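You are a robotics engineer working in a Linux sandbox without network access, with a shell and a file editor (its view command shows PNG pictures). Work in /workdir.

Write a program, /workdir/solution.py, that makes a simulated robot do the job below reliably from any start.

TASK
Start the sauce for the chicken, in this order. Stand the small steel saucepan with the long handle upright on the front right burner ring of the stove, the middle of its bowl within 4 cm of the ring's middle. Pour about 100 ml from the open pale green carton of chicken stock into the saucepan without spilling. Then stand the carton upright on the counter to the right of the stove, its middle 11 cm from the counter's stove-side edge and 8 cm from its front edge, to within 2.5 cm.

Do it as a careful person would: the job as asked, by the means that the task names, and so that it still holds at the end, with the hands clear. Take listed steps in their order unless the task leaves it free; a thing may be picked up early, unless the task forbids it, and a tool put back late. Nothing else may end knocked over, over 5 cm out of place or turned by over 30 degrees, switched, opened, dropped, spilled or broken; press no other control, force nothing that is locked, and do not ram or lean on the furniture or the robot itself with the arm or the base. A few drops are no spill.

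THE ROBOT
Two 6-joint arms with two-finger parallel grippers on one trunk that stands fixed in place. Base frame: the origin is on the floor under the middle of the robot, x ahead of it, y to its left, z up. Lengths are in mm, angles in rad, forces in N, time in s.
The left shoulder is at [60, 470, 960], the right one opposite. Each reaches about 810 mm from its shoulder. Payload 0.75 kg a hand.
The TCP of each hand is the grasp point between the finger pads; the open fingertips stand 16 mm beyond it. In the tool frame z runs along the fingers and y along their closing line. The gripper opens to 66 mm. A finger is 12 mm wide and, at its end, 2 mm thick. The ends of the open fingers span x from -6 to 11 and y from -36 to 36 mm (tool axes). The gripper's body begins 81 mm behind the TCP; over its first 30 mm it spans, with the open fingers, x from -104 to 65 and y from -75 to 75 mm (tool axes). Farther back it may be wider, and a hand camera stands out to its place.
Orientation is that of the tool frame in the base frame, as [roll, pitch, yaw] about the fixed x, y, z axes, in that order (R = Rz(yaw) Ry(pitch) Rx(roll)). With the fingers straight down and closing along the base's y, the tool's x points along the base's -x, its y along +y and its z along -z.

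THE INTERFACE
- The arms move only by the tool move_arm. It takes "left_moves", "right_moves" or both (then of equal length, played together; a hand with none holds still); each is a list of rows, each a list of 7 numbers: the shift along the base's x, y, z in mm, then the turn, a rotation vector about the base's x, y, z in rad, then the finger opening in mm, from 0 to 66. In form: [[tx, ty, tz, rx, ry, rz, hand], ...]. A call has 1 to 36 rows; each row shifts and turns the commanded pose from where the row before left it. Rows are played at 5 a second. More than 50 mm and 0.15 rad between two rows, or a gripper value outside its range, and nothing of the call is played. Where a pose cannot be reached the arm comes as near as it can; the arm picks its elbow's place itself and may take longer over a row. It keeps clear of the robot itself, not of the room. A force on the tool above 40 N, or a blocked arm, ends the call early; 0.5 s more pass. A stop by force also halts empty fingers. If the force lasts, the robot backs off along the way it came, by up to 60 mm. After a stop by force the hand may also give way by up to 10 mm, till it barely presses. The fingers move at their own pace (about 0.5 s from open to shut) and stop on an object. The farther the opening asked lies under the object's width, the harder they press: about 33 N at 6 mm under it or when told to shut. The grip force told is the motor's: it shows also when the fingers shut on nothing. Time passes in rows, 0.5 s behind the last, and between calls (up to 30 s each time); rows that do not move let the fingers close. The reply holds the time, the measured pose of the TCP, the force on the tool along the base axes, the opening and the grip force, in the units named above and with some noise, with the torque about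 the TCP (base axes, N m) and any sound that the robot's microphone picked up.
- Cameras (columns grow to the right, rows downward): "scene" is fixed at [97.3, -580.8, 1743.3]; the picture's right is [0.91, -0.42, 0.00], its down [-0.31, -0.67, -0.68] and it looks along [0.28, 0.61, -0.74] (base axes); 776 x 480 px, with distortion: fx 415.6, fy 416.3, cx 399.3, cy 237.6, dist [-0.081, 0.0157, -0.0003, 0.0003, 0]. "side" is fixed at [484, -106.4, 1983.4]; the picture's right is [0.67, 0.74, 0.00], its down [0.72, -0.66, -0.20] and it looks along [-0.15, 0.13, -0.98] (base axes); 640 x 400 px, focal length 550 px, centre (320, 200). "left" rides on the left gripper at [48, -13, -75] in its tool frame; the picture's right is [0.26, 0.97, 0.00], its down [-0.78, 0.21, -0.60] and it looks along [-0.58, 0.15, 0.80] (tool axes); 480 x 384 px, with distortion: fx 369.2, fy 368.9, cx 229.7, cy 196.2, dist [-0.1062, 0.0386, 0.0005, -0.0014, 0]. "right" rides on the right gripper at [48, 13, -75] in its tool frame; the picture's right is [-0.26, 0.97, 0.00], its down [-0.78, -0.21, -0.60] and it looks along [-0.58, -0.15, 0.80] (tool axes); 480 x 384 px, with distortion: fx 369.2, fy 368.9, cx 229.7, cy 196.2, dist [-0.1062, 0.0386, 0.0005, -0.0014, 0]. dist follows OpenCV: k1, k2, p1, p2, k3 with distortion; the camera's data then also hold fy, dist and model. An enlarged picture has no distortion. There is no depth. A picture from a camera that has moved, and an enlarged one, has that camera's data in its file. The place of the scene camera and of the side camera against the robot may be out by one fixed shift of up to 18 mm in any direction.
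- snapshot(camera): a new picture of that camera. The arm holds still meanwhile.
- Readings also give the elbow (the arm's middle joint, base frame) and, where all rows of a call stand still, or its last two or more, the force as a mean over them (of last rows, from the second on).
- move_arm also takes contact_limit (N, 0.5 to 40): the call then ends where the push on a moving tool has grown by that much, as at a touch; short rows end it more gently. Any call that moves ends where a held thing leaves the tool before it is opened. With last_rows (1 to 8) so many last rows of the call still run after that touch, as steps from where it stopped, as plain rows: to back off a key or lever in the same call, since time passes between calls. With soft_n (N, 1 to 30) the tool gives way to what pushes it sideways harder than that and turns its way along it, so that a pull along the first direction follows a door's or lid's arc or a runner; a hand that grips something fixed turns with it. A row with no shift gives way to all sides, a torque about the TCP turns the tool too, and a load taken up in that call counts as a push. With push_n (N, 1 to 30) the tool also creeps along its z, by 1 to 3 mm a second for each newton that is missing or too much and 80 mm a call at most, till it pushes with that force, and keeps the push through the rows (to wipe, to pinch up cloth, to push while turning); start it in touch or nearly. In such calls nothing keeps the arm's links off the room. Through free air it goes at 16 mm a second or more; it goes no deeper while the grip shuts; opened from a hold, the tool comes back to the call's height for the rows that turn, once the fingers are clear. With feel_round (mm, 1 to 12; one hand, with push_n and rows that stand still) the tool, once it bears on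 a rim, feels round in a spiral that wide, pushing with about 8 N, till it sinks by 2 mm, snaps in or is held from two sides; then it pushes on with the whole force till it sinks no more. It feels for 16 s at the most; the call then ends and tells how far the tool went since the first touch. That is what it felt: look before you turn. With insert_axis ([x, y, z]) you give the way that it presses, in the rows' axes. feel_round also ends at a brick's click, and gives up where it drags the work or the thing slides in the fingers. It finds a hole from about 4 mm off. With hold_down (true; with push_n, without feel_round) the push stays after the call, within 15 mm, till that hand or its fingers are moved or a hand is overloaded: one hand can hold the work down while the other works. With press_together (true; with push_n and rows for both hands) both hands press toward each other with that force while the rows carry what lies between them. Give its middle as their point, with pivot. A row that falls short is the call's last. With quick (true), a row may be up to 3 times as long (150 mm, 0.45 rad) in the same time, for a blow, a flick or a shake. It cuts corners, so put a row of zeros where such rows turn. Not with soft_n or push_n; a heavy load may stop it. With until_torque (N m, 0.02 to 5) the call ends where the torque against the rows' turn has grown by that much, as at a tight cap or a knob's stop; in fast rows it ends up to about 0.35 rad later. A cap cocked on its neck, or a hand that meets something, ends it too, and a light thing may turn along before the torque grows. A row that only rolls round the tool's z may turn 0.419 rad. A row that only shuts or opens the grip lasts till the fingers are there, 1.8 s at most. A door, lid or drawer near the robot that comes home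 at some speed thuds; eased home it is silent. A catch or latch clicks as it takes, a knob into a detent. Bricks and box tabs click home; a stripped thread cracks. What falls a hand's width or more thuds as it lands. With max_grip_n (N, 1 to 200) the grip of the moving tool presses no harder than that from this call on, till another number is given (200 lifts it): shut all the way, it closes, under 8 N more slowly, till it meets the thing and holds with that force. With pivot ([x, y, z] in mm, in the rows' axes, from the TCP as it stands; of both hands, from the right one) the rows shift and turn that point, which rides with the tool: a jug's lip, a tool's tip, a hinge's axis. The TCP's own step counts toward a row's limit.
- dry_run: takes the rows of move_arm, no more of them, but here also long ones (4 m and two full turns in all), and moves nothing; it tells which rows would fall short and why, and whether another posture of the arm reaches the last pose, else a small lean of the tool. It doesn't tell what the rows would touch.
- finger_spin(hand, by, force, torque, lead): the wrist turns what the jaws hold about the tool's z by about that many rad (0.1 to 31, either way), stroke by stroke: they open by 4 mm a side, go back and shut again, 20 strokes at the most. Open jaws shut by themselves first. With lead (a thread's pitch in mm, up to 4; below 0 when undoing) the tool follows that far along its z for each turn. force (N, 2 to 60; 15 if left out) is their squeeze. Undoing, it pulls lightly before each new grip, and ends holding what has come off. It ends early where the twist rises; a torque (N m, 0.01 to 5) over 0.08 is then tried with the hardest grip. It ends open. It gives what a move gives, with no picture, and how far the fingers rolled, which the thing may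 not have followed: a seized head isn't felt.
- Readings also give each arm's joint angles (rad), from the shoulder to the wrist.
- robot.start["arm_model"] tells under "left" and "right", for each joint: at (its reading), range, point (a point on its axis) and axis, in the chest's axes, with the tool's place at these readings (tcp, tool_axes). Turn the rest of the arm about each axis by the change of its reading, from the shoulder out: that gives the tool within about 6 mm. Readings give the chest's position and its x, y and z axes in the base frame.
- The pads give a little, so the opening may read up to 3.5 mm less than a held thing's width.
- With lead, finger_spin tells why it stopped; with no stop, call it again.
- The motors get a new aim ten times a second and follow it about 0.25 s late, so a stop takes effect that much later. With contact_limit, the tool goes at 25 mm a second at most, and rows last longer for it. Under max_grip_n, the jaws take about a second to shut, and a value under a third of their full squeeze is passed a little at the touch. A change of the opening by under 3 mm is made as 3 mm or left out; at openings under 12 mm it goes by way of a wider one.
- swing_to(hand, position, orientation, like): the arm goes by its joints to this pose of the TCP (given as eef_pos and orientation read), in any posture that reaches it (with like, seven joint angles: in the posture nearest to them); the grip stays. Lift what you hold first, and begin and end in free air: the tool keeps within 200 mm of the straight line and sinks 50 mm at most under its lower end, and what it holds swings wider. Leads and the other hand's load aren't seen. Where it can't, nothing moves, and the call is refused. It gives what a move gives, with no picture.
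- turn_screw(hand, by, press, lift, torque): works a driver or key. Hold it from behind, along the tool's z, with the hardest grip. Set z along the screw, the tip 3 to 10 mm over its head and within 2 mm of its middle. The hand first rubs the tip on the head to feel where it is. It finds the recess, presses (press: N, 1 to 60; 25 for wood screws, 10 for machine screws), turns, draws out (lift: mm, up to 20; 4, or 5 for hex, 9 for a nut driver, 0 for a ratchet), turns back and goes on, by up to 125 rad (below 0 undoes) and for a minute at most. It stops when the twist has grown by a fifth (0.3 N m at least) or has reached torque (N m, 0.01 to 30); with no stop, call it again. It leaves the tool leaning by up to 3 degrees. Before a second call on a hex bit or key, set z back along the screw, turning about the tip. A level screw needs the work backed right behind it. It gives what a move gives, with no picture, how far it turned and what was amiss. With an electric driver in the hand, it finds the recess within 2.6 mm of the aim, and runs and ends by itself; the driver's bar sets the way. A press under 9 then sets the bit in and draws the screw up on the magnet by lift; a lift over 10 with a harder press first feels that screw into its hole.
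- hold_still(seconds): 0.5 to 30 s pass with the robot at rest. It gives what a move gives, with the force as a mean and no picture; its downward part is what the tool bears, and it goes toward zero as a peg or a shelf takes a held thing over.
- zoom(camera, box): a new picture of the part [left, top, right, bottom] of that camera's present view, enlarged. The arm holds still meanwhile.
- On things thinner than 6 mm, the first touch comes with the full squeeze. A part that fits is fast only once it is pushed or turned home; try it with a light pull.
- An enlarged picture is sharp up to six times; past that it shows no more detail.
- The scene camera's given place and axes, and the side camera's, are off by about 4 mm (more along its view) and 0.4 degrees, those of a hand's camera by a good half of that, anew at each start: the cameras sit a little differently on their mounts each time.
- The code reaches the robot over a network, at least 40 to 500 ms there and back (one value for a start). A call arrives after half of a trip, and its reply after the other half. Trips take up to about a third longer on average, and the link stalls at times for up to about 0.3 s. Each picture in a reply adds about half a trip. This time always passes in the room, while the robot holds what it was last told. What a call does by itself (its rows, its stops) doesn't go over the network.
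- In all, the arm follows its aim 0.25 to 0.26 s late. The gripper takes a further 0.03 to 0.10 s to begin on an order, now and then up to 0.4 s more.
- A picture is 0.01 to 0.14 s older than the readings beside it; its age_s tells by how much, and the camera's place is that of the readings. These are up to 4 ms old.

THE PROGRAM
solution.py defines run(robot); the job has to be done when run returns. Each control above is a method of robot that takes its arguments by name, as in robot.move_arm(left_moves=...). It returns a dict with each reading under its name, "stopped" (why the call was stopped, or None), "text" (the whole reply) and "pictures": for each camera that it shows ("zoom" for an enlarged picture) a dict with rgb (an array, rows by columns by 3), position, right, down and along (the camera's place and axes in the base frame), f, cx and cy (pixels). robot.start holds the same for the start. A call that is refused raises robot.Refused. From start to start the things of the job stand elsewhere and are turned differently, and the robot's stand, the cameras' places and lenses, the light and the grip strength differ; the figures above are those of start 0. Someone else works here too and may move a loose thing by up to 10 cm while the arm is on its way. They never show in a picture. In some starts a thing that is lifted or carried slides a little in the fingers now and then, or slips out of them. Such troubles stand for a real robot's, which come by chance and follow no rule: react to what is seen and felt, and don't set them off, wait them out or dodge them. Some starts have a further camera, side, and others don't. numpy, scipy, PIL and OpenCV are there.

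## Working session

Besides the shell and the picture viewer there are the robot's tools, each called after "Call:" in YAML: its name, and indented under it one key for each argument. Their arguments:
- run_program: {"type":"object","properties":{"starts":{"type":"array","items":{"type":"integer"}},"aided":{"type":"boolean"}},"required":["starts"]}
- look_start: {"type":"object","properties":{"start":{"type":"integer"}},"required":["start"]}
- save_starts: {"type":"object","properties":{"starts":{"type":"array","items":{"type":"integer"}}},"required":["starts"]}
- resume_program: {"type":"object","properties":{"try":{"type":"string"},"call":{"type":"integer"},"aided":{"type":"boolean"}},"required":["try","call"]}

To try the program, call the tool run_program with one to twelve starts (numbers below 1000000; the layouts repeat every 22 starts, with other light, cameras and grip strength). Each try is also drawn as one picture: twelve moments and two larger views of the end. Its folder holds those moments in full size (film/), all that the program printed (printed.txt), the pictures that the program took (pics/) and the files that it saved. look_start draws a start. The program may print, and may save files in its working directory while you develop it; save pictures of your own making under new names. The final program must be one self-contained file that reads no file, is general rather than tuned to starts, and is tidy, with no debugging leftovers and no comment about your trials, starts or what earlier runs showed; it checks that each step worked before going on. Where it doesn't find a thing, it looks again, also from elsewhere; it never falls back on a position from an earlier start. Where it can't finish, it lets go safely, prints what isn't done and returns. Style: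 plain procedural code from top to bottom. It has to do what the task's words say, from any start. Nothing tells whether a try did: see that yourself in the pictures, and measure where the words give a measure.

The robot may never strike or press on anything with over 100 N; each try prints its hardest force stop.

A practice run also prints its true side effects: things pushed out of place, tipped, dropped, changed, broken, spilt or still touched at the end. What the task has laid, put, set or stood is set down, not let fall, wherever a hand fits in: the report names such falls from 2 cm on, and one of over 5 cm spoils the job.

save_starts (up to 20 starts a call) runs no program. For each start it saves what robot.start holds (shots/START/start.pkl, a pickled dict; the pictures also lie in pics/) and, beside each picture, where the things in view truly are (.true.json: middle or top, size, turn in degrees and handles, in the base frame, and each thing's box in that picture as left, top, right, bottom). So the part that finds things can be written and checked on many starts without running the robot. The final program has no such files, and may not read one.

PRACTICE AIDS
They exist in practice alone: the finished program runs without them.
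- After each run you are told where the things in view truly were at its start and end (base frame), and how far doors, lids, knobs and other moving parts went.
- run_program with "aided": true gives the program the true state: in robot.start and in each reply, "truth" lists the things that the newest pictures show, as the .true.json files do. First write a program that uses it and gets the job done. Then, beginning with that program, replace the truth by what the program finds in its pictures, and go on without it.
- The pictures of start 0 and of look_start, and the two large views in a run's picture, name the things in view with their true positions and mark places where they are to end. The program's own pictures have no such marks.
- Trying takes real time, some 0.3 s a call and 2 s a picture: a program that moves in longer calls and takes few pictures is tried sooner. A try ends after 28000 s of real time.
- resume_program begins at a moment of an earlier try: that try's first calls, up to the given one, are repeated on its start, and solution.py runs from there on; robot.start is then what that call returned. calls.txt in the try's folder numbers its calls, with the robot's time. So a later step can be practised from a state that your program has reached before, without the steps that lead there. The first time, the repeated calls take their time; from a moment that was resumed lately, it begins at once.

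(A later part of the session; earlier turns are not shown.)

Call:
run_program:
  starts: [100,102,104,105,106,107,108,109,110,111,118,120]
  aided: true

```text
start 100: the program ran to its end; ended at 599 s after 423 calls; force stops 0; side effects: none; picture: runs/025_start100/film.png
truly, at the start (base frame, mm): small saucepan middle [433.0, 375.0, 962.0], turned 94.0 degrees; front right burner top [510.0, 100.0, 912.0], turned -90.0 degrees; stock carton middle [462.0, -131.0, 1002.0], turned -90.0 degrees; kitchen counter middle [706.0, -1200.0, 949.0], turned -90.0 degrees; chicken breast middle [346.0, -514.0, 935.0]; chicken breast middle [342.0, -383.0, 929.0]; baking sheet middle [419.0, -524.0, 932.0], turned -72.0 degrees; chicken breast middle [455.0, -445.0, 935.0]; grinder head middle [573.0, -427.0, 1051.0], turned to 0.0 degrees (shut 0.0, open 360.0); hot water knob middle [579.0, -348.0, 1173.0], turned to 0.0 degrees (shut 0.0, open 90.0); chicken breast middle [406.0, -657.0, 938.0]; chicken breast middle [501.0, -599.0, 936.0]; pepper grinder middle [573.0, -427.0, 975.0], turned -38.0 degrees; steel milk jug middle [552.0, -266.0, 998.0], turned -85.0 degrees; drip grid middle [567.0, -249.0, 955.0], turned -90.0 degrees; carton cap middle [400.0, -50.0, 918.0], turned -90.0 degrees
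truly, at the end (base frame, mm): small saucepan middle [489.0, 169.0, 962.0], turned 108.0 degrees; front right burner top [510.0, 100.0, 912.0], turned -90.0 degrees; stock carton middle [427.0, -209.0, 1002.0], turned -180.0 degrees; kitchen counter middle [706.0, -1200.0, 949.0], turned -90.0 degrees; chicken breast middle [346.0, -514.0, 935.0]; chicken breast middle [342.0, -383.0, 929.0]; baking sheet middle [419.0, -524.0, 932.0], turned -72.0 degrees; chicken breast middle [455.0, -445.0, 935.0]; chicken breast middle [406.0, -657.0, 938.0]; chicken breast middle [501.0, -599.0, 936.0]; grinder head middle [573.0, -427.0, 1051.0], turned to 0.0 degrees (shut 0.0, open 360.0); hot water knob middle [579.0, -348.0, 1173.0], turned to 0.0 degrees (shut 0.0, open 90.0); pepper grinder middle [573.0, -427.0, 975.0], turned -38.0 degrees
truly, parts that move: grinder head turns from 0 (shut) to 360 (open) degrees: 0 at the start, 0 to 0 on the way, 0 at the end; hot water knob turns from 0 (shut) to 90 (open) degrees: 0 at the start, 0 to 0 on the way, 0 at the end; microwave stop button slides from 0 (shut) to 2 (open) mm: -0 at the start, -0 to -0 on the way, -0 at the end; microwave start button slides from 0 (shut) to 2 (open) mm: -0 at the start, -0 to -0 on the way, -0 at the end; stove light button slides from 0 (shut) to 2 (open) mm: -0 at the start, -0 to -0 on the way, -0 at the end; microwave time dial turns from 0 (shut) to 300 (open) degrees: 0 at the start, 0 to 0 on the way, 0 at the end; coffee button slides from 0 (shut) to 2 (open) mm: -0 at the start, -0 to -0 on the way, -0 at the end; espresso power button slides from 0 (shut) to 2 (open) mm: -0 at the start, -0 to -0 on the way, -0 at the end
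Done: about 99 ml are in the pan.

start 102: the program ran to its end; ended at 580 s after 440 calls; force stops 1, the hardest at 40 N; side effects: none; picture: runs/025_start102/film.png
truly, at the start (base frame, mm): small saucepan middle [478.0, 144.0, 962.0], turned -94.0 degrees; front right burner top [560.0, -50.0, 912.0], turned -90.0 degrees; stock carton middle [512.0, -281.0, 1002.0], turned -90.0 degrees; kitchen counter middle [756.0, -1350.0, 949.0], turned -90.0 degrees; chicken breast middle [392.0, -533.0, 929.0]; chicken breast middle [396.0, -664.0, 935.0]; chicken breast middle [505.0, -595.0, 935.0]; hot water knob middle [629.0, -498.0, 1173.0], turned to 0.0 degrees (shut 0.0, open 90.0); steel milk jug middle [602.0, -416.0, 998.0], turned -85.0 degrees; baking sheet middle [469.0, -674.0, 932.0], turned -72.0 degrees; grinder head middle [623.0, -577.0, 1051.0], turned to 0.0 degrees (shut 0.0, open 360.0); egg middle [566.0, 631.0, 938.0], turned -100.0 degrees; pepper grinder middle [623.0, -577.0, 975.0], turned -38.0 degrees; carton cap middle [450.0, -200.0, 918.0], turned -90.0 degrees; drip grid middle [617.0, -399.0, 955.0], turned -90.0 degrees; egg middle [566.0, 686.0, 938.0], turned -102.0 degrees
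truly, at the end (base frame, mm): small saucepan middle [494.0, -69.0, 962.0], turned -171.0 degrees; front right burner top [560.0, -50.0, 912.0], turned -90.0 degrees; stock carton middle [478.0, -367.0, 1002.0], turned 180.0 degrees; kitchen counter middle [756.0, -1350.0, 949.0], turned -90.0 degrees; chicken breast middle [392.0, -533.0, 929.0]; chicken breast middle [396.0, -664.0, 935.0]; chicken breast middle [505.0, -595.0, 935.0]; baking sheet middle [469.0, -674.0, 932.0], turned -72.0 degrees; carton cap middle [450.0, -200.0, 918.0], turned -90.0 degrees
truly, parts that move: hot water knob turns from 0 (shut) to 90 (open) degrees: 0 at the start, 0 to 0 on the way, 0 at the end; grinder head turns from 0 (shut) to 360 (open) degrees: 0 at the start, 0 to 0 on the way, 0 at the end; microwave start button slides from 0 (shut) to 2 (open) mm: -0 at the start, -0 to -0 on the way, -0 at the end; microwave stop button slides from 0 (shut) to 2 (open) mm: -0 at the start, -0 to -0 on the way, -0 at the end; stove light button slides from 0 (shut) to 2 (open) mm: -0 at the start, -0 to -0 on the way, -0 at the end; microwave time dial turns from 0 (shut) to 300 (open) degrees: 0 at the start, 0 to 0 on the way, 0 at the end; oven door turns from 0 (shut) to 88 (open) degrees: -0 at the start, -0 to -0 on the way, -0 at the end; microwave door turns from 0 (shut) to 92 (open) degrees: 0 at the start, 0 to 0 on the way, 0 at the end
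Done: about 102 ml are in the pan.

start 104: the program ran to its end; ended at 548 s after 421 calls; force stops 0; side effects: none; picture: runs/025_start104/film.png
truly, at the start (base frame, mm): small saucepan middle [454.0, 339.0, 962.0], turned 176.0 degrees; front right burner top [510.0, 100.0, 912.0], turned -90.0 degrees; stock carton middle [462.0, -131.0, 1002.0], turned -90.0 degrees; kitchen counter middle [706.0, -1200.0, 949.0], turned -90.0 degrees; chicken breast middle [346.0, -514.0, 935.0]; chicken breast middle [342.0, -383.0, 929.0]; baking sheet middle [419.0, -524.0, 932.0], turned -72.0 degrees; chicken breast middle [455.0, -445.0, 935.0]; grinder head middle [573.0, -427.0, 1051.0], turned to 0.0 degrees (shut 0.0, open 360.0); hot water knob middle [579.0, -348.0, 1173.0], turned to 0.0 degrees (shut 0.0, open 90.0); chicken breast middle [406.0, -657.0, 938.0]; chicken breast middle [501.0, -599.0, 936.0]; pepper grinder middle [573.0, -427.0, 975.0], turned -38.0 degrees; steel milk jug middle [552.0, -266.0, 998.0], turned -85.0 degrees; drip grid middle [567.0, -249.0, 955.0], turned -90.0 degrees; carton cap middle [400.0, -50.0, 918.0], turned -90.0 degrees
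truly, at the end (base frame, mm): small saucepan middle [477.0, 185.0, 962.0], turned 104.0 degrees; front right burner top [510.0, 100.0, 912.0], turned -90.0 degrees; stock carton middle [435.0, -203.0, 1002.0], turned -179.0 degrees; kitchen counter middle [706.0, -1200.0, 949.0], turned -90.0 degrees; chicken breast middle [346.0, -514.0, 935.0]; chicken breast middle [342.0, -383.0, 929.0]; baking sheet middle [419.0, -524.0, 932.0], turned -72.0 degrees; chicken breast middle [455.0, -445.0, 935.0]; chicken breast middle [406.0, -657.0, 938.0]; chicken breast middle [501.0, -599.0, 936.0]; grinder head middle [573.0, -427.0, 1051.0], turned to 0.0 degrees (shut 0.0, open 360.0); hot water knob middle [579.0, -348.0, 1173.0], turned to 0.0 degrees (shut 0.0, open 90.0); pepper grinder middle [573.0, -427.0, 975.0], turned -38.0 degrees
truly, parts that move: grinder head turns from 0 (shut) to 360 (open) degrees: 0 at the start, 0 to 0 on the way, 0 at the end; hot water knob turns from 0 (shut) to 90 (open) degrees: 0 at the start, 0 to 0 on the way, 0 at the end; microwave start button slides from 0 (shut) to 2 (open) mm: -0 at the start, -0 to -0 on the way, -0 at the end; microwave stop button slides from 0 (shut) to 2 (open) mm: -0 at the start, -0 to -0 on the way, -0 at the end; stove light button slides from 0 (shut) to 2 (open) mm: -0 at the start, -0 to -0 on the way, -0 at the end; microwave time dial turns from 0 (shut) to 300 (open) degrees: 0 at the start, 0 to 0 on the way, 0 at the end; oven door turns from 0 (shut) to 88 (open) degrees: -0 at the start, -0 to -0 on the way, -0 at the end; coffee button slides from 0 (shut) to 2 (open) mm: -0 at the start, -0 to -0 on the way, -0 at the end
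Done: about 95 ml are in the pan.

start 105: the program ran to its end; ended at 506 s after 402 calls; force stops 0; side effects: none; picture: runs/025_start105/film.png
truly, at the start (base frame, mm): small saucepan middle [551.0, 297.0, 962.0], turned 95.0 degrees; front right burner top [560.0, 50.0, 912.0], turned -90.0 degrees; stock carton middle [512.0, -181.0, 1002.0], turned -90.0 degrees; kitchen counter middle [756.0, -1250.0, 949.0], turned -90.0 degrees; chicken breast middle [392.0, -433.0, 929.0]; chicken breast middle [396.0, -564.0, 935.0]; chicken breast middle [505.0, -495.0, 935.0]; baking sheet middle [469.0, -574.0, 932.0], turned -72.0 degrees; hot water knob middle [629.0, -398.0, 1173.0], turned to 0.0 degrees (shut 0.0, open 90.0); grinder head middle [623.0, -477.0, 1051.0], turned to 0.0 degrees (shut 0.0, open 360.0); chicken breast middle [456.0, -707.0, 938.0]; pepper grinder middle [623.0, -477.0, 975.0], turned -38.0 degrees; chicken breast middle [551.0, -649.0, 936.0]; steel milk jug middle [602.0, -316.0, 998.0], turned -85.0 degrees; drip grid middle [617.0, -299.0, 955.0], turned -90.0 degrees; egg middle [566.0, 731.0, 938.0], turned -100.0 degrees
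truly, at the end (base frame, mm): small saucepan middle [529.0, 136.0, 962.0], turned 111.0 degrees; front right burner top [560.0, 50.0, 912.0], turned -90.0 degrees; stock carton middle [471.0, -256.0, 1002.0], turned -176.0 degrees; kitchen counter middle [756.0, -1250.0, 949.0], turned -90.0 degrees; chicken breast middle [392.0, -433.0, 929.0]; chicken breast middle [396.0, -564.0, 935.0]; baking sheet middle [469.0, -574.0, 932.0], turned -72.0 degrees; chicken breast middle [505.0, -495.0, 935.0]; chicken breast middle [456.0, -707.0, 938.0]
truly, parts that move: hot water knob turns from 0 (shut) to 90 (open) degrees: 0 at the start, 0 to 0 on the way, 0 at the end; grinder head turns from 0 (shut) to 360 (open) degrees: 0 at the start, 0 to 0 on the way, 0 at the end; coffee button slides from 0 (shut) to 2 (open) mm: -0 at the start, -0 to -0 on the way, -0 at the end; espresso power button slides from 0 (shut) to 2 (open) mm: -0 at the start, -0 to -0 on the way, -0 at the end; microwave stop button slides from 0 (shut) to 2 (open) mm: -0 at the start, -0 to -0 on the way, -0 at the end; microwave start button slides from 0 (shut) to 2 (open) mm: -0 at the start, -0 to -0 on the way, -0 at the end; stove light button slides from 0 (shut) to 2 (open) mm: -0 at the start, -0 to -0 on the way, -0 at the end; microwave time dial turns from 0 (shut) to 300 (open) degrees: 0 at the start, 0 to 0 on the way, 0 at the end
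Done: about 97 ml are in the pan.

start 106: the program ran to its end; ended at 563 s after 439 calls; force stops 0; side effects: none; picture: runs/025_start106/film.png
truly, at the start (base frame, mm): small saucepan middle [483.0, 333.0, 962.0], turned 89.0 degrees; front right burner top [560.0, 150.0, 912.0], turned -90.0 degrees; stock carton middle [512.0, -81.0, 1002.0], turned -90.0 degrees; kitchen counter middle [756.0, -1150.0, 949.0], turned -90.0 degrees; chicken breast middle [396.0, -464.0, 935.0]; chicken breast middle [392.0, -333.0, 929.0]; baking sheet middle [469.0, -474.0, 932.0], turned -72.0 degrees; chicken breast middle [456.0, -607.0, 938.0]; chicken breast middle [505.0, -395.0, 935.0]; chicken breast middle [551.0, -549.0, 936.0]; grinder head middle [623.0, -377.0, 1051.0], turned to 0.0 degrees (shut 0.0, open 360.0); hot water knob middle [629.0, -298.0, 1173.0], turned to 0.0 degrees (shut 0.0, open 90.0); carton cap middle [450.0, 0.0, 918.0], turned -90.0 degrees; pepper grinder middle [623.0, -377.0, 975.0], turned -38.0 degrees; steel milk jug middle [602.0, -216.0, 998.0], turned -85.0 degrees; microwave start button middle [637.0, 85.0, 1464.0], slid to -0.0 (shut 0.0, open 2.0)
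truly, at the end (base frame, mm): small saucepan middle [523.0, 221.0, 962.0], turned 111.0 degrees; front right burner top [560.0, 150.0, 912.0], turned -90.0 degrees; stock carton middle [475.0, -159.0, 1002.0], turned -178.0 degrees; kitchen counter middle [756.0, -1150.0, 949.0], turned -90.0 degrees; chicken breast middle [396.0, -464.0, 935.0]; chicken breast middle [392.0, -333.0, 929.0]; baking sheet middle [469.0, -474.0, 932.0], turned -72.0 degrees; chicken breast middle [456.0, -607.0, 938.0]; chicken breast middle [505.0, -395.0, 935.0]; chicken breast middle [551.0, -549.0, 936.0]
truly, parts that move: grinder head turns from 0 (shut) to 360 (open) degrees: 0 at the start, 0 to 0 on the way, 0 at the end; hot water knob turns from 0 (shut) to 90 (open) degrees: 0 at the start, 0 to 0 on the way, 0 at the end; microwave start button slides from 0 (shut) to 2 (open) mm: -0 at the start, -0 to -0 on the way, -0 at the end; coffee button slides from 0 (shut) to 2 (open) mm: -0 at the start, -0 to -0 on the way, -0 at the end; espresso power button slides from 0 (shut) to 2 (open) mm: -0 at the start, -0 to -0 on the way, -0 at the end; microwave stop button slides from 0 (shut) to 2 (open) mm: -0 at the start, -0 to -0 on the way, -0 at the end; stove light button slides from 0 (shut) to 2 (open) mm: -0 at the start, -0 to -0 on the way, -0 at the end; microwave time dial turns from 0 (shut) to 300 (open) degrees: 0 at the start, 0 to 0 on the way, 0 at the end
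Done: about 102 ml are in the pan.

start 107: the program ran to its end; ended at 737 s after 438 calls; force stops 0; side effects: none; picture: runs/025_start107/film.png
truly, at the start (base frame, mm): small saucepan middle [527.0, 237.0, 962.0], turned -86.0 degrees; front right burner top [510.0, 100.0, 912.0], turned -90.0 degrees; stock carton middle [462.0, -131.0, 1002.0], turned -90.0 degrees; kitchen counter middle [706.0, -1200.0, 949.0], turned -90.0 degrees; chicken breast middle [346.0, -514.0, 935.0]; chicken breast middle [342.0, -383.0, 929.0]; baking sheet middle [419.0, -524.0, 932.0], turned -72.0 degrees; chicken breast middle [455.0, -445.0, 935.0]; grinder head middle [573.0, -427.0, 1051.0], turned to 0.0 degrees (shut 0.0, open 360.0); chicken breast middle [406.0, -657.0, 938.0]; chicken breast middle [501.0, -599.0, 936.0]; pepper grinder middle [573.0, -427.0, 975.0], turned -38.0 degrees; steel milk jug middle [552.0, -266.0, 998.0], turned -85.0 degrees; carton cap middle [400.0, -50.0, 918.0], turned -90.0 degrees; drip grid middle [567.0, -249.0, 955.0], turned -90.0 degrees; microwave start button middle [587.0, 35.0, 1464.0], slid to -0.0 (shut 0.0, open 2.0)
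truly, at the end (base frame, mm): small saucepan middle [510.0, 169.0, 962.0], turned 95.0 degrees; front right burner top [510.0, 100.0, 912.0], turned -90.0 degrees; stock carton middle [428.0, -210.0, 1002.0], turned -179.0 degrees; kitchen counter middle [706.0, -1200.0, 949.0], turned -90.0 degrees; chicken breast middle [346.0, -514.0, 935.0]; chicken breast middle [342.0, -383.0, 929.0]; baking sheet middle [419.0, -524.0, 932.0], turned -72.0 degrees; chicken breast middle [455.0, -445.0, 935.0]; chicken breast middle [406.0, -657.0, 938.0]; chicken breast middle [501.0, -599.0, 936.0]; grinder head middle [573.0, -427.0, 1051.0], turned to 0.0 degrees (shut 0.0, open 360.0); pepper grinder middle [573.0, -427.0, 975.0], turned -38.0 degrees
truly, parts that move: grinder head turns from 0 (shut) to 360 (open) degrees: 0 at the start, 0 to 0 on the way, 0 at the end; microwave start button slides from 0 (shut) to 2 (open) mm: -0 at the start, -0 to -0 on the way, -0 at the end; espresso power button slides from 0 (shut) to 2 (open) mm: -0 at the start, -0 to -0 on the way, -0 at the end; microwave stop button slides from 0 (shut) to 2 (open) mm: -0 at the start, -0 to -0 on the way, -0 at the end; stove light button slides from 0 (shut) to 2 (open) mm: -0 at the start, -0 to -0 on the way, -0 at the end; microwave time dial turns from 0 (shut) to 300 (open) degrees: 0 at the start, 0 to 0 on the way, 0 at the end; coffee button slides from 0 (shut) to 2 (open) mm: -0 at the start, -0 to -0 on the way, -0 at the end; oven door turns from 0 (shut) to 88 (open) degrees: -0 at the start, -0 to -0 on the way, -0 at the end
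Trouble: the pan is not where it was.
Done: about 98 ml are in the pan.

start 108: the program ran to its end; ended at 615 s after 416 calls; force stops 0; side effects: none; picture: runs/025_start108/film.png
truly, at the start (base frame, mm): small saucepan middle [417.0, 316.0, 962.0], turned 89.0 degrees; front right burner top [510.0, 100.0, 912.0], turned -90.0 degrees; stock carton middle [462.0, -131.0, 1002.0], turned -90.0 degrees; kitchen counter middle [706.0, -1200.0, 949.0], turned -90.0 degrees; chicken breast middle [346.0, -514.0, 935.0]; chicken breast middle [342.0, -383.0, 929.0]; baking sheet middle [419.0, -524.0, 932.0], turned -72.0 degrees; chicken breast middle [455.0, -445.0, 935.0]; grinder head middle [573.0, -427.0, 1051.0], turned to 0.0 degrees (shut 0.0, open 360.0); hot water knob middle [579.0, -348.0, 1173.0], turned to 0.0 degrees (shut 0.0, open 90.0); chicken breast middle [406.0, -657.0, 938.0]; chicken breast middle [501.0, -599.0, 936.0]; pepper grinder middle [573.0, -427.0, 975.0], turned -38.0 degrees; steel milk jug middle [552.0, -266.0, 998.0], turned -85.0 degrees; drip grid middle [567.0, -249.0, 955.0], turned -90.0 degrees; drip tray middle [567.0, -249.0, 934.0], turned -90.0 degrees
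truly, at the end (base frame, mm): small saucepan middle [491.0, 175.0, 962.0], turned 112.0 degrees; front right burner top [510.0, 100.0, 912.0], turned -90.0 degrees; stock carton middle [432.0, -205.0, 1002.0], turned -178.0 degrees; kitchen counter middle [706.0, -1200.0, 949.0], turned -90.0 degrees; chicken breast middle [346.0, -514.0, 935.0]; chicken breast middle [342.0, -383.0, 929.0]; baking sheet middle [419.0, -524.0, 932.0], turned -72.0 degrees; chicken breast middle [455.0, -445.0, 935.0]; chicken breast middle [406.0, -657.0, 938.0]; chicken breast middle [501.0, -599.0, 936.0]; grinder head middle [573.0, -427.0, 1051.0], turned to 0.0 degrees (shut 0.0, open 360.0); hot water knob middle [579.0, -348.0, 1173.0], turned to 0.0 degrees (shut 0.0, open 90.0); pepper grinder middle [573.0, -427.0, 975.0], turned -38.0 degrees
truly, parts that move: grinder head turns from 0 (shut) to 360 (open) degrees: 0 at the start, 0 to 0 on the way, 0 at the end; hot water knob turns from 0 (shut) to 90 (open) degrees: 0 at the start, 0 to 0 on the way, 0 at the end; coffee button slides from 0 (shut) to 2 (open) mm: -0 at the start, -0 to -0 on the way, -0 at the end; espresso power button slides from 0 (shut) to 2 (open) mm: -0 at the start, -0 to -0 on the way, -0 at the end; microwave stop button slides from 0 (shut) to 2 (open) mm: -0 at the start, -0 to -0 on the way, -0 at the end; microwave start button slides from 0 (shut) to 2 (open) mm: -0 at the start, -0 to -0 on the way, -0 at the end; stove light button slides from 0 (shut) to 2 (open) mm: -0 at the start, -0 to -0 on the way, -0 at the end; microwave time dial turns from 0 (shut) to 300 (open) degrees: 0 at the start, 0 to 0 on the way, 0 at the end
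Done: about 100 ml are in the pan.

start 109: the program ran to its end; ended at 614 s after 426 calls; force stops 0; side effects: none; picture: runs/025_start109/film.png
truly, at the start (base frame, mm): small saucepan middle [413.0, 332.0, 962.0], turned 88.0 degrees; front right burner top [510.0, 100.0, 912.0], turned -90.0 degrees; stock carton middle [462.0, -131.0, 1002.0], turned -90.0 degrees; kitchen counter middle [706.0, -1200.0, 949.0], turned -90.0 degrees; chicken breast middle [346.0, -514.0, 935.0]; chicken breast middle [342.0, -383.0, 929.0]; baking sheet middle [419.0, -524.0, 932.0], turned -72.0 degrees; chicken breast middle [455.0, -445.0, 935.0]; grinder head middle [573.0, -427.0, 1051.0], turned to 0.0 degrees (shut 0.0, open 360.0); chicken breast middle [406.0, -657.0, 938.0]; chicken breast middle [501.0, -599.0, 936.0]; pepper grinder middle [573.0, -427.0, 975.0], turned -38.0 degrees; steel milk jug middle [552.0, -266.0, 998.0], turned -85.0 degrees; carton cap middle [400.0, -50.0, 918.0], turned -90.0 degrees; drip grid middle [567.0, -249.0, 955.0], turned -90.0 degrees; drip tray middle [567.0, -249.0, 934.0], turned -90.0 degrees
truly, at the end (base frame, mm): small saucepan middle [491.0, 172.0, 962.0], turned 110.0 degrees; front right burner top [510.0, 100.0, 912.0], turned -90.0 degrees; stock carton middle [434.0, -201.0, 1002.0], turned -179.0 degrees; kitchen counter middle [706.0, -1200.0, 949.0], turned -90.0 degrees; chicken breast middle [346.0, -514.0, 935.0]; chicken breast middle [342.0, -383.0, 929.0]; baking sheet middle [419.0, -524.0, 932.0], turned -72.0 degrees; chicken breast middle [455.0, -445.0, 935.0]; chicken breast middle [406.0, -657.0, 938.0]; chicken breast middle [501.0, -599.0, 936.0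]; grinder head middle [573.0, -427.0, 1051.0], turned to 0.0 degrees (shut 0.0, open 360.0); pepper grinder middle [573.0, -427.0, 975.0], turned -38.0 degrees
truly, parts that move: grinder head turns from 0 (shut) to 360 (open) degrees: 0 at the start, 0 to 0 on the way, 0 at the end; coffee button slides from 0 (shut) to 2 (open) mm: -0 at the start, -0 to -0 on the way, -0 at the end; espresso power button slides from 0 (shut) to 2 (open) mm: -0 at the start, -0 to -0 on the way, -0 at the end; microwave start button slides from 0 (shut) to 2 (open) mm: -0 at the start, -0 to -0 on the way, -0 at the end; microwave stop button slides from 0 (shut) to 2 (open) mm: -0 at the start, -0 to -0 on the way, -0 at the end; stove light button slides from 0 (shut) to 2 (open) mm: -0 at the start, -0 to -0 on the way, -0 at the end; microwave time dial turns from 0 (shut) to 300 (open) degrees: 0 at the start, 0 to 0 on the way, 0 at the end; oven door turns from 0 (shut) to 88 (open) degrees: -0 at the start, -0 to -0 on the way, -0 at the end
Done: about 97 ml are in the pan.

start 110: the program ran to its end; ended at 536 s after 404 calls; force stops 0; side effects: none; picture: runs/025_start110/film.png
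truly, at the start (base frame, mm): small saucepan middle [491.0, 181.0, 962.0], turned -87.0 degrees; front right burner top [510.0, 100.0, 912.0], turned -90.0 degrees; stock carton middle [462.0, -131.0, 1002.0], turned -90.0 degrees; kitchen counter middle [706.0, -1200.0, 949.0], turned -90.0 degrees; chicken breast middle [346.0, -514.0, 935.0]; chicken breast middle [342.0, -383.0, 929.0]; baking sheet middle [419.0, -524.0, 932.0], turned -72.0 degrees; chicken breast middle [455.0, -445.0, 935.0]; grinder head middle [573.0, -427.0, 1051.0], turned to 0.0 degrees (shut 0.0, open 360.0); hot water knob middle [579.0, -348.0, 1173.0], turned to 0.0 degrees (shut 0.0, open 90.0); chicken breast middle [406.0, -657.0, 938.0]; chicken breast middle [501.0, -599.0, 936.0]; pepper grinder middle [573.0, -427.0, 975.0], turned -38.0 degrees; steel milk jug middle [552.0, -266.0, 998.0], turned -85.0 degrees; carton cap middle [400.0, -50.0, 918.0], turned -90.0 degrees; drip grid middle [567.0, -249.0, 955.0], turned -90.0 degrees
truly, at the end (base frame, mm): small saucepan middle [431.0, 83.0, 962.0], turned -176.0 degrees; front right burner top [510.0, 100.0, 912.0], turned -90.0 degrees; stock carton middle [427.0, -218.0, 1002.0], turned -178.0 degrees; kitchen counter middle [706.0, -1200.0, 949.0], turned -90.0 degrees; chicken breast middle [346.0, -514.0, 935.0]; chicken breast middle [342.0, -383.0, 929.0]; baking sheet middle [419.0, -524.0, 932.0], turned -72.0 degrees; chicken breast middle [455.0, -445.0, 935.0]; chicken breast middle [406.0, -657.0, 938.0]; chicken breast middle [501.0, -599.0, 936.0]; grinder head middle [573.0, -427.0, 1051.0], turned to 0.0 degrees (shut 0.0, open 360.0); hot water knob middle [579.0, -348.0, 1173.0], turned to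 0.0 degrees (shut 0.0, open 90.0); pepper grinder middle [573.0, -427.0, 975.0], turned -38.0 degrees
truly, parts that move: grinder head turns from 0 (shut) to 360 (open) degrees: 0 at the start, 0 to 0 on the way, 0 at the end; hot water knob turns from 0 (shut) to 90 (open) degrees: 0 at the start, 0 to 0 on the way, 0 at the end; coffee button slides from 0 (shut) to 2 (open) mm: -0 at the start, -0 to -0 on the way, -0 at the end; espresso power button slides from 0 (shut) to 2 (open) mm: -0 at the start, -0 to -0 on the way, -0 at the end; microwave stop button slides from 0 (shut) to 2 (open) mm: -0 at the start, -0 to -0 on the way, -0 at the end; microwave start button slides from 0 (shut) to 2 (open) mm: -0 at the start, -0 to -0 on the way, -0 at the end; stove light button slides from 0 (shut) to 2 (open) mm: -0 at the start, -0 to -0 on the way, -0 at the end; microwave time dial turns from 0 (shut) to 300 (open) degrees: 0 at the start, 0 to 0 on the way, 0 at the end
Done: about 99 ml are in the pan.

start 111: the program ran to its end; ended at 600 s after 476 calls; force stops 0; side effects: none; picture: runs/025_start111/film.png
truly, at the start (base frame, mm): small saucepan middle [508.0, 104.0, 962.0], turned -91.0 degrees; front right burner top [610.0, 0.0, 912.0], turned -90.0 degrees; stock carton middle [562.0, -231.0, 1002.0], turned -90.0 degrees; kitchen counter middle [806.0, -1300.0, 949.0], turned -90.0 degrees; chicken breast middle [442.0, -483.0, 929.0]; chicken breast middle [446.0, -614.0, 935.0]; chicken breast middle [555.0, -545.0, 935.0]; baking sheet middle [519.0, -624.0, 932.0], turned -72.0 degrees; hot water knob middle [679.0, -448.0, 1173.0], turned to 0.0 degrees (shut 0.0, open 90.0); grinder head middle [673.0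, -527.0, 1051.0], turned to 0.0 degrees (shut 0.0, open 360.0); steel milk jug middle [652.0, -366.0, 998.0], turned -85.0 degrees; chicken breast middle [506.0, -757.0, 938.0]; pepper grinder middle [673.0, -527.0, 975.0], turned -38.0 degrees; egg middle [616.0, 681.0, 938.0], turned -100.0 degrees; chicken breast middle [601.0, -699.0, 936.0]; drip grid middle [667.0, -349.0, 955.0], turned -90.0 degrees
truly, at the end (base frame, mm): small saucepan middle [532.0, -11.0, 962.0], turned -172.0 degrees; front right burner top [610.0, 0.0, 912.0], turned -90.0 degrees; stock carton middle [528.0, -314.0, 1002.0], turned 178.0 degrees; kitchen counter middle [806.0, -1300.0, 949.0], turned -90.0 degrees; chicken breast middle [442.0, -483.0, 929.0]; chicken breast middle [446.0, -614.0, 935.0]; baking sheet middle [519.0, -624.0, 932.0], turned -72.0 degrees; chicken breast middle [555.0, -545.0, 935.0]
truly, parts that move: hot water knob turns from 0 (shut) to 90 (open) degrees: 0 at the start, 0 to 0 on the way, 0 at the end; grinder head turns from 0 (shut) to 360 (open) degrees: 0 at the start, 0 to 0 on the way, 0 at the end; coffee button slides from 0 (shut) to 2 (open) mm: -0 at the start, -0 to -0 on the way, -0 at the end; espresso power button slides from 0 (shut) to 2 (open) mm: -0 at the start, -0 to -0 on the way, -0 at the end; microwave stop button slides from 0 (shut) to 2 (open) mm: -0 at the start, -0 to -0 on the way, -0 at the end; microwave start button slides from 0 (shut) to 2 (open) mm: -0 at the start, -0 to -0 on the way, -0 at the end; stove light button slides from 0 (shut) to 2 (open) mm: -0 at the start, -0 to -0 on the way, -0 at the end; microwave time dial turns from 0 (shut) to 300 (open) degrees: 0 at the start, 0 to 0 on the way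, 0 at the end
Done: about 96 ml are in the pan.

start 118: the program ran to its end; ended at 550 s after 451 calls; force stops 0; side effects: none; picture: runs/025_start118/film.png
truly, at the start (base frame, mm): small saucepan middle [556.0, 348.0, 962.0], turned 95.0 degrees; front right burner top [560.0, 150.0, 912.0], turned -90.0 degrees; stock carton middle [512.0, -81.0, 1002.0], turned -90.0 degrees; kitchen counter middle [756.0, -1150.0, 949.0], turned -90.0 degrees; chicken breast middle [396.0, -464.0, 935.0]; chicken breast middle [392.0, -333.0, 929.0]; baking sheet middle [469.0, -474.0, 932.0], turned -72.0 degrees; chicken breast middle [456.0, -607.0, 938.0]; chicken breast middle [505.0, -395.0, 935.0]; chicken breast middle [551.0, -549.0, 936.0]; grinder head middle [623.0, -377.0, 1051.0], turned to 0.0 degrees (shut 0.0, open 360.0); hot water knob middle [629.0, -298.0, 1173.0], turned to 0.0 degrees (shut 0.0, open 90.0); pepper grinder middle [623.0, -377.0, 975.0], turned -38.0 degrees; carton cap middle [450.0, 0.0, 918.0], turned -90.0 degrees; steel milk jug middle [602.0, -216.0, 998.0], turned -85.0 degrees; microwave start button middle [637.0, 85.0, 1464.0], slid to -0.0 (shut 0.0, open 2.0)
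truly, at the end (base frame, mm): small saucepan middle [524.0, 224.0, 962.0], turned 113.0 degrees; front right burner top [560.0, 150.0, 912.0], turned -90.0 degrees; stock carton middle [477.0, -159.0, 1002.0], turned -179.0 degrees; kitchen counter middle [756.0, -1150.0, 949.0], turned -90.0 degrees; chicken breast middle [396.0, -464.0, 935.0]; chicken breast middle [392.0, -333.0, 929.0]; baking sheet middle [469.0, -474.0, 932.0], turned -72.0 degrees; chicken breast middle [456.0, -607.0, 938.0]; chicken breast middle [505.0, -395.0, 935.0]; chicken breast middle [551.0, -549.0, 936.0]
truly, parts that move: grinder head turns from 0 (shut) to 360 (open) degrees: 0 at the start, 0 to 0 on the way, 0 at the end; hot water knob turns from 0 (shut) to 90 (open) degrees: 0 at the start, 0 to 0 on the way, 0 at the end; microwave start button slides from 0 (shut) to 2 (open) mm: -0 at the start, -0 to -0 on the way, -0 at the end; microwave stop button slides from 0 (shut) to 2 (open) mm: -0 at the start, -0 to -0 on the way, -0 at the end; stove light button slides from 0 (shut) to 2 (open) mm: -0 at the start, -0 to -0 on the way, -0 at the end; microwave time dial turns from 0 (shut) to 300 (open) degrees: 0 at the start, 0 to 0 on the way, 0 at the end; oven timer dial turns from 0 (shut) to 300 (open) degrees: 0 at the start, 0 to 0 on the way, 0 at the end; oven door turns from 0 (shut) to 88 (open) degrees: -0 at the start, -0 to -0 on the way, -0 at the end
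Done: about 108 ml are in the pan.

start 120: the program ran to its end; ended at 576 s after 489 calls; force stops 0; side effects: none; picture: runs/025_start120/film.png
truly, at the start (base frame, mm): small saucepan middle [440.0, -170.0, 962.0], turned -93.0 degrees; front right burner top [460.0, -350.0, 912.0], turned -90.0 degrees; stock carton middle [412.0, -581.0, 1002.0], turned -90.0 degrees; kitchen counter middle [656.0, -1650.0, 949.0], turned -90.0 degrees; oil bottle stopper middle [525.0, 530.0, 1197.0], turned -50.0 degrees; glass oil bottle middle [525.0, 530.0, 1048.0], turned -50.0 degrees; egg middle [466.0, 386.0, 938.0], turned -102.0 degrees; egg middle [466.0, 331.0, 938.0], turned -100.0 degrees; mill crank middle [583.0, 520.0, 1271.0], turned to -0.0 degrees (shut 0.0, open 360.0); egg dish middle [500.0, 350.0, 925.0], turned -90.0 degrees; egg middle [539.0, 386.0, 938.0], turned -104.0 degrees; wooden pepper mill middle [625.0, 520.0, 1079.0], turned -82.0 degrees; egg middle [538.0, 331.0, 938.0], turned -103.0 degrees; carton cap middle [350.0, -500.0, 918.0], turned -90.0 degrees; microwave start button middle [537.0, -415.0, 1464.0], slid to -0.0 (shut 0.0, open 2.0); microwave stop button middle [537.0, -463.0, 1464.0], slid to -0.0 (shut 0.0, open 2.0)
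truly, at the end (base frame, mm): small saucepan middle [416.0, -293.0, 962.0], turned 132.0 degrees; front right burner top [460.0, -350.0, 912.0], turned -90.0 degrees; stock carton middle [385.0, -661.0, 1002.0], turned -45.0 degrees; kitchen counter middle [656.0, -1650.0, 949.0], turned -90.0 degrees; carton cap middle [350.0, -500.0, 918.0], turned -90.0 degrees; egg middle [466.0, 386.0, 938.0], turned -102.0 degrees; oil bottle stopper middle [525.0, 530.0, 1197.0], turned -50.0 degrees; glass oil bottle middle [525.0, 530.0, 1048.0], turned -50.0 degrees; egg middle [466.0, 331.0, 938.0], turned -100.0 degrees; coffee button middle [539.0, -599.0, 1132.0], slid to -0.0 (shut 0.0, open 2.0); espresso power button middle [539.0, -599.0, 1182.0], slid to -0.0 (shut 0.0, open 2.0); egg dish middle [500.0, 350.0, 925.0], turned -90.0 degrees; egg middle [539.0, 386.0, 938.0], turned -104.0 degrees; chicken breast middle [292.0, -833.0, 929.0]; steel milk jug middle [502.0, -716.0, 998.0], turned -85.0 degrees; egg middle [538.0, 331.0, 938.0], turned -103.0 degrees
truly, parts that move: mill crank turns from 0 (shut) to 360 (open) degrees: -0 at the start, -0 to -0 on the way, -0 at the end; microwave start button slides from 0 (shut) to 2 (open) mm: -0 at the start, -0 to -0 on the way, -0 at the end; microwave stop button slides from 0 (shut) to 2 (open) mm: -0 at the start, -0 to -0 on the way, -0 at the end; espresso power button slides from 0 (shut) to 2 (open) mm: -0 at the start, -0 to -0 on the way, -0 at the end; coffee button slides from 0 (shut) to 2 (open) mm: -0 at the start, -0 to -0 on the way, -0 at the end; stove light button slides from 0 (shut) to 2 (open) mm: -0 at the start, -0 to -0 on the way, -0 at the end; hot water knob turns from 0 (shut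) to 90 (open) degrees: 0 at the start, 0 to 0 on the way, 0 at the end; grinder head turns from 0 (shut) to 360 (open) degrees: 0 at the start, 0 to 0 on the way, 0 at the end
Done: about 102 ml are in the pan.
```

```bash
cd /workdir && export OMP_NUM_THREADS=1; for d in runs/025_*; do echo "$d $(grep -h AUDIT $d/notes.txt | tr '\n' ' ') | $(grep -h ' lvl ' $d/notes.txt | tail -4 | sed -E 's/.*cap ([0-9]+) cov.* ml ([0-9]+) rim.* prev ([0-9]+).*/c\1 ml\2 p\3;/' | tr '\n' ' ')"; grep -h "STOP\|SLID\|PRINT Trouble\|TEXT" $d/notes.txt | cut -c1-200; done; python3 dev/t61.py 025
```

```text
runs/025_start100 384 AUDIT level 12.2 0.30 est 99 fill 283.03380797654637  | c203 ml76 p60; c203 ml82 p82; c191 ml88 p82; c184 ml98 p92; 
runs/025_start102 400 AUDIT level 12.8 0.25 est 102 fill 244.04927465250785  | c167 ml0 p52; c153 ml85 p77; c150 ml98 p88; c142 ml104 p94; 
39 STOP stopped in row 4 (right hand): the force on the tool passed its limit at 40 N (the readings are from after the stop); the commanded pose is now the measured one
runs/025_start104 375 AUDIT level 12.0 0.24 est 95 fill 332.51219240310894  | c287 ml0 p42; c260 ml0 p52; c241 ml85 p79; c238 ml95 p92; 
runs/025_start105 358 AUDIT level 12.4 0.24 est 97 fill 310.23615084623196  | c266 ml0 p30; c235 ml0 p43; c219 ml91 p74; c213 ml98 p91; 
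runs/025_start106 397 AUDIT level 12.2 0.20 est 102 fill 316.60953390295055  | c240 ml0 p57; c237 ml79 p83; c227 ml88 p83; c214 ml98 p91; 
178   SLID 2.7 at tilt 0
runs/025_start107 399 AUDIT level 12.2 0.24 est 98 fill 311.3745999156166  | c256 ml0 p42; c231 ml73 p60; c217 ml95 p79; c213 ml101 p94; 
27 PRINT Trouble: the pan is not where it was.
378   SLID 5.6 at tilt 63
runs/025_start108 370 AUDIT level 12.2 0.19 est 100 fill 281.8636704553834  | c234 ml0 p40; c211 ml0 p51; c190 ml88 p74; c182 ml101 p91; 
runs/025_start109 385 AUDIT level 12.2 0.29 est 97 fill 262.7541958906698  | c227 ml0 p28; c212 ml0 p43; c181 ml76 p56; c166 ml98 p81; 
179   SLID 4.4 at tilt 0
runs/025_start110 365 AUDIT level 12.4 0.26 est 99 fill 311.5109273105181  | c257 ml0 p36; c238 ml0 p52; c218 ml91 p70; c213 ml104 p91; 
runs/025_start111 435 AUDIT level 11.8 0.22 est 96 fill 249.28547301639736  | c203 ml0 p33; c179 ml0 p52; c163 ml85 p76; c153 ml91 p88; 
runs/025_start118 409 AUDIT level 12.8 0.26 est 108 fill 282.4408303157468  | c195 ml82 p80; c190 ml91 p88; c191 ml95 p93; c174 ml104 p93; 
169   SLID 2.2 at tilt 2
runs/025_start120 446 AUDIT level 12.8 0.30 est 102 fill 293.8107081566243  | c253 ml0 p37; c223 ml54 p39; c200 ml95 p69; c191 ml104 p93; 
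155   SLID 16.0 at tilt 2
419   SLID 19.5 at tilt 81
454   SLID 25.9 at tilt 0
```

View /workdir/dev/m1.png

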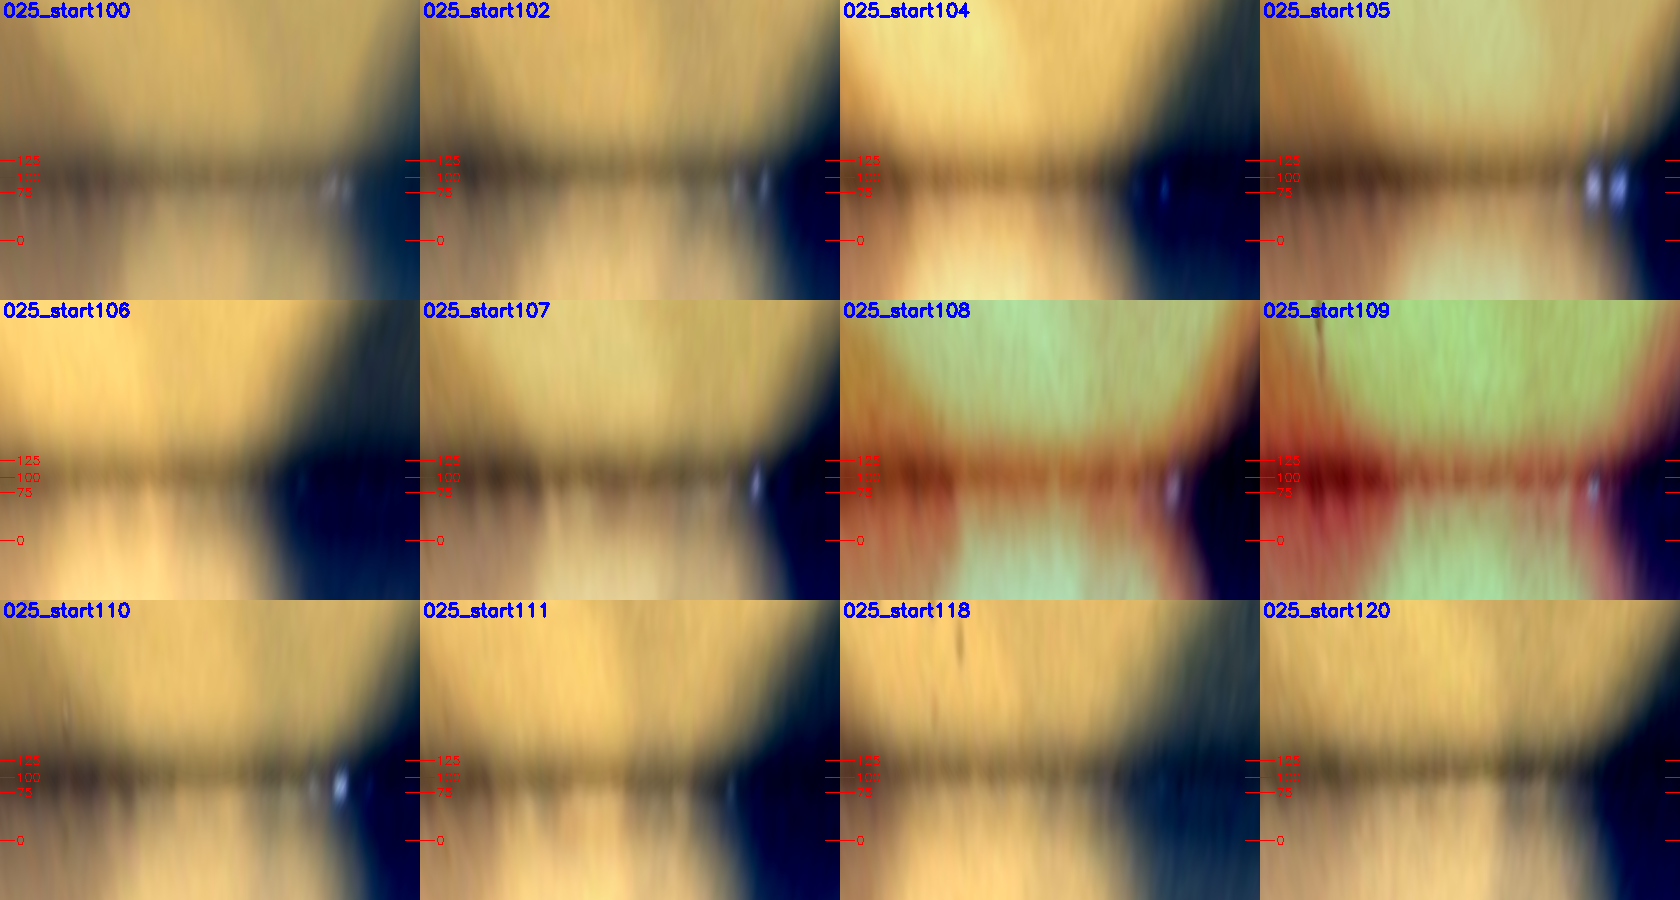

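```bash
cd /workdir && export OMP_NUM_THREADS=1 && cp -r src dev/src_v8; sed -n 1,32p runs/025_start102/notes.txt | cut -c1-220; cat dev/t36.py; python3 dev/t36.py 025_start102 30 50
```

```text
0    calibrate_right_camera right finger at [-1.3  0.9  0.6] -0.0 [-0.1  0.2  0.1] sh 0.83
4    fit_stove scene ring err [ -9.8   8.1 -10.2] -0.0 [-0.4  0.3  0.2] sh 0.60 mark 2.00
7    take_bearings right ring err [-0.5 -0.   0.1] -0.0 [0.7 0.6 0.8] sh 0.89
11    take_bearings right ring err [-6.5  5.7  1.9] -0.0 [ 0.6  1.3 -1.2] sh 0.69
13 STOVE [556.5 -47.2] [560. -50.]
15    fit_pan scene pan err [ -5.9 -11.6   3.8] 0.4 [-0.1  0.  -0. ] sh 0.70 mark 1.21
15 FOUND pan [-77.3 269.7] -94 true [-76.1 277.8]
17    fit_carton scene carton err [-1.   8.5 -3.1] -0.8 [ 0. -0. -0.] sh 0.90 mark 1.47
17 FOUND carton [ -46.7 -228. ] 89 true [ -48. -231.]
17 TAKE pan right cost 1.9 [-0.8  0.3 -0.5] [120.9   1.4 179.1] [-0.8  0.3 -0.5] to yaw -170
23    line_up right pan err [-2.1 -7.3  0.3] 0.4 [0.3 0.6 0.1] sh 0.68
28    line_up right pan err [-3.4 -6.1 -0.9] 0.4 [0.6 0.6 0. ] sh 0.84
36   held [121.5   1.2  73.2] 12.6 bias [ 1.2 -0.8]
39 STOP stopped in row 4 (right hand): the force on the tool passed its limit at 40 N (the readings are from after the stop); the commanded pose is now the measured one
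62   down from [-0.8  1.  27.1] to [4.2 2.3 2.6] tilt 1.6
68    fit_pan scene pan err [-10.2  -5.9   5.4] -0.4 [-0.1  0.  -0. ] sh 0.75 mark 1.18
69    fit_pan scene pan err [-10.7  -5.    5. ] -0.4 [-0.1  0.1  0. ] sh 0.76 mark 1.21
69 FOUND pan [12.2 -7.7] -171 true [17.  -5.9]
71    fit_carton scene carton err [-1.   8.4 -3. ] -0.9 [ 0. -0. -0.] sh 0.93 mark 1.53
71 FOUND carton [ -46.7 -227.9] 89 true [ -48. -231.]
71 TAKE carton right cost 4.7 [ 0.2  0.  -1. ] [-40.  30. 217.] [ 0.2  0.  -1. ] to yaw -12
75    line_up right carton err [1.6 1.9 0.1] -0.3 [ 0.4  0.4 -0. ] sh 0.98
78    line_up right carton err [0.5 1.7 1.2] -0.5 [0.4 0.7 0. ] sh 1.01
83    line_up right carton err [0.2 1.8 1.1] -0.5 [0.5 0.7 0. ] sh 0.99
88   held [  8.6   2.  138.5] 56.6 bias [ 2.3 -4.1]
115   down from [-100.5 -261.2   27.2] to [-102.2 -262.8    1.6] tilt 0.7
122    fit_pan scene pan err [-10.2  -5.8   5.3] -0.4 [-0.1  0.  -0. ] sh 0.77 mark 1.21
122 FOUND pan [12.8 -8.1] -171 true [17.  -5.9]
124    fit_carton scene carton err [-2.   5.7 -0.2] 0.1 [-0. -0.  0.] sh 0.90 mark 1.47
124 FOUND carton [-107.5 -263.3] 168 true [-109. -266.]
127    look_into_pan left rim err [ 0.7  9.6 14.4] -0.4 [ 3.5 -2.3 -0.4] sh 0.92
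127 TAKE carton right cost 3.2 [ 1.   0.  -0.3] [-40. -30. 217.] [ 0.6  0.  -0.8] to yaw 6
exec(open('/workdir/dev/lib.py').read())
def mv(name,a,b):
    for x in loadr(name)['log']:
        if x['call']=='move_arm' and a<=x['n']<=b:
            h='left' if 'left_moves' in x['kw'] else 'right'; r=np.array(x['kw'][h+'_moves']); y=x['reply']; state['reading']=y
            print(x['n'],len(r),r[:,:3].sum(0).round(0),(r[:,3:6].sum(0)/DEG).round(0),(np.array(y[h+'_eef_pos'])-x['reading'][h+'_eef_pos']).round(0),np.round(y[h+'_wrist_force']),y[h+'_torque'],joints_now(h).round(2))
if __name__=='__main__': mv(sys.argv[1],int(sys.argv[2]),int(sys.argv[3]))
30 5 [ -2.   2. -32.] [-0.  0.  0.] [ -4.   0. -20.] [12. 13.  2.] [-0.27, 0.12, 0.19] [ 0.87  0.7   1.04  0.61  0.43 -1.35]
31 2 [  1.   2. -18.] [-1.  1.  0.] [-1.  1.  1.] [-5. -4.  4.] [0.0, -0.15, -0.08] [ 0.87  0.7   1.05  0.65  0.42 -1.38]
32 2 [  1.   0. -13.] [-1.  1. -0.] [  0.   1. -14.] [-3. -2.  4.] [-0.24, 0.14, 0.23] [ 0.87  0.72  1.05  0.66  0.42 -1.4 ]
33 2 [ 1. -0. -3.] [-0.  0. -0.] [ 1. -0. -6.] [-15. -16.   1.] [0.17, -0.08, -0.16] [ 0.87  0.72  1.05  0.65  0.42 -1.38]
34 3 [0. 0. 0.] [0. 0. 0.] [ 1. -0.  0.] [-12. -11.   0.] [0.11, -0.36, -0.22] [ 0.87  0.72  1.04  0.64  0.42 -1.38]
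35 3 [ 0. -0. 27.] [-0. -0.  0.] [-1.  0.  9.] [-15. -16.  -7.] [0.12, -0.11, -0.12] [ 0.87  0.73  1.    0.56  0.49 -1.28]
36 3 [ 1. -0. 18.] [ 1. -1. -0.] [1. 2. 7.] [-8. -7. -6.] [-0.3, 0.02, 0.18] [ 0.87  0.73  0.98  0.55  0.5  -1.27]
37 4 [ -5. -18.  11.] [ 1. -1. -5.] [ -1. -15.  -3.] [21. 22. -6.] [-0.25, 0.26, 0.19] [ 0.88  0.66  1.12  0.45  0.38 -1.15]
38 5 [-14. -31.  14.] [ 1. -0. -9.] [-13. -31.   8.] [19. 25. -7.] [-0.61, 0.4, 0.06] [ 0.93  0.52  1.32 -0.11  0.28 -0.52]
39 4 [-10. -27.   5.] [ 1. -0. -9.] [ -9. -23.  -4.] [ -9. -14.  -1.] [-0.37, 0.02, -0.28] [ 0.96  0.45  1.45 -0.68  0.27  0.13]
40 3 [-1. -4.  9.] [ 1. -0. -1.] [ 1. -1. -0.] [ 6.  6. -2.] [-0.22, 0.27, 0.18] [ 0.97  0.45  1.46 -0.76  0.29  0.22]
41 4 [-10. -25.  10.] [  1.  -0. -10.] [-10. -21.  -4.] [12. 20. -9.] [0.16, 0.15, 0.25] [ 1.02  0.41  1.53 -1.06  0.42  0.62]
42 5 [ -6. -24.  13.] [  1.  -1. -10.] [ -5. -24.   6.] [13. 20. -9.] [-0.23, 0.6, 0.15] [ 1.06  0.38  1.56 -1.16  0.61  0.81]
43 4 [ -3. -18.   7.] [ 1.  0. -9.] [ -5. -21.   7.] [  2.   2. -15.] [-0.18, 0.55, 0.17] [ 1.09  0.37  1.56 -1.18  0.79  0.92]
44 4 [  1. -13.   0.] [  1.   0. -10.] [ -0. -15.  20.] [ -4. -14. -10.] [-0.21, 0.41, 0.33] [ 1.12  0.37  1.51 -1.17  0.96  1.  ]
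45 5 [  4. -13. -20.] [ -1.   2. -10.] [  3. -14. -12.] [ -9. -20.  -6.] [-0.14, 0.44, 0.32] [ 1.12  0.43  1.44 -1.13  1.11  1.05]
46 2 [ 3. -6. -8.] [-0.  1. -5.] [ 3. -4. -8.] [ -9. -19.  -8.] [-0.03, 0.41, 0.32] [ 1.12  0.48  1.38 -1.11  1.2   1.06]
47 1 [ 0.  0. -4.] [0. 0. 0.] [-0.  0. -2.] [ -6. -11.  -4.] [-0.18, 0.51, 0.01] [ 1.12  0.48  1.38 -1.11  1.2   1.07]
48 1 [ 0.  0. -4.] [0. 0. 0.] [ 0.  0. -3.] [-2. -3. -2.] [-0.2, 0.68, -0.28] [ 1.12  0.49  1.38 -1.11  1.2   1.09]
49 1 [ 0.  0. -4.] [0. 0. 0.] [ 0.  1. -3.] [1. 2. 0.] [-0.22, 0.85, -0.36] [ 1.12  0.49  1.39 -1.11  1.19  1.1 ]
50 1 [ 0.  0. -4.] [0. 0. 0.] [ 0. -0. -2.] [-0.  2.  0.] [-0.17, 0.65, -0.34] [ 1.12  0.49  1.4  -1.12  1.18  1.11]
```

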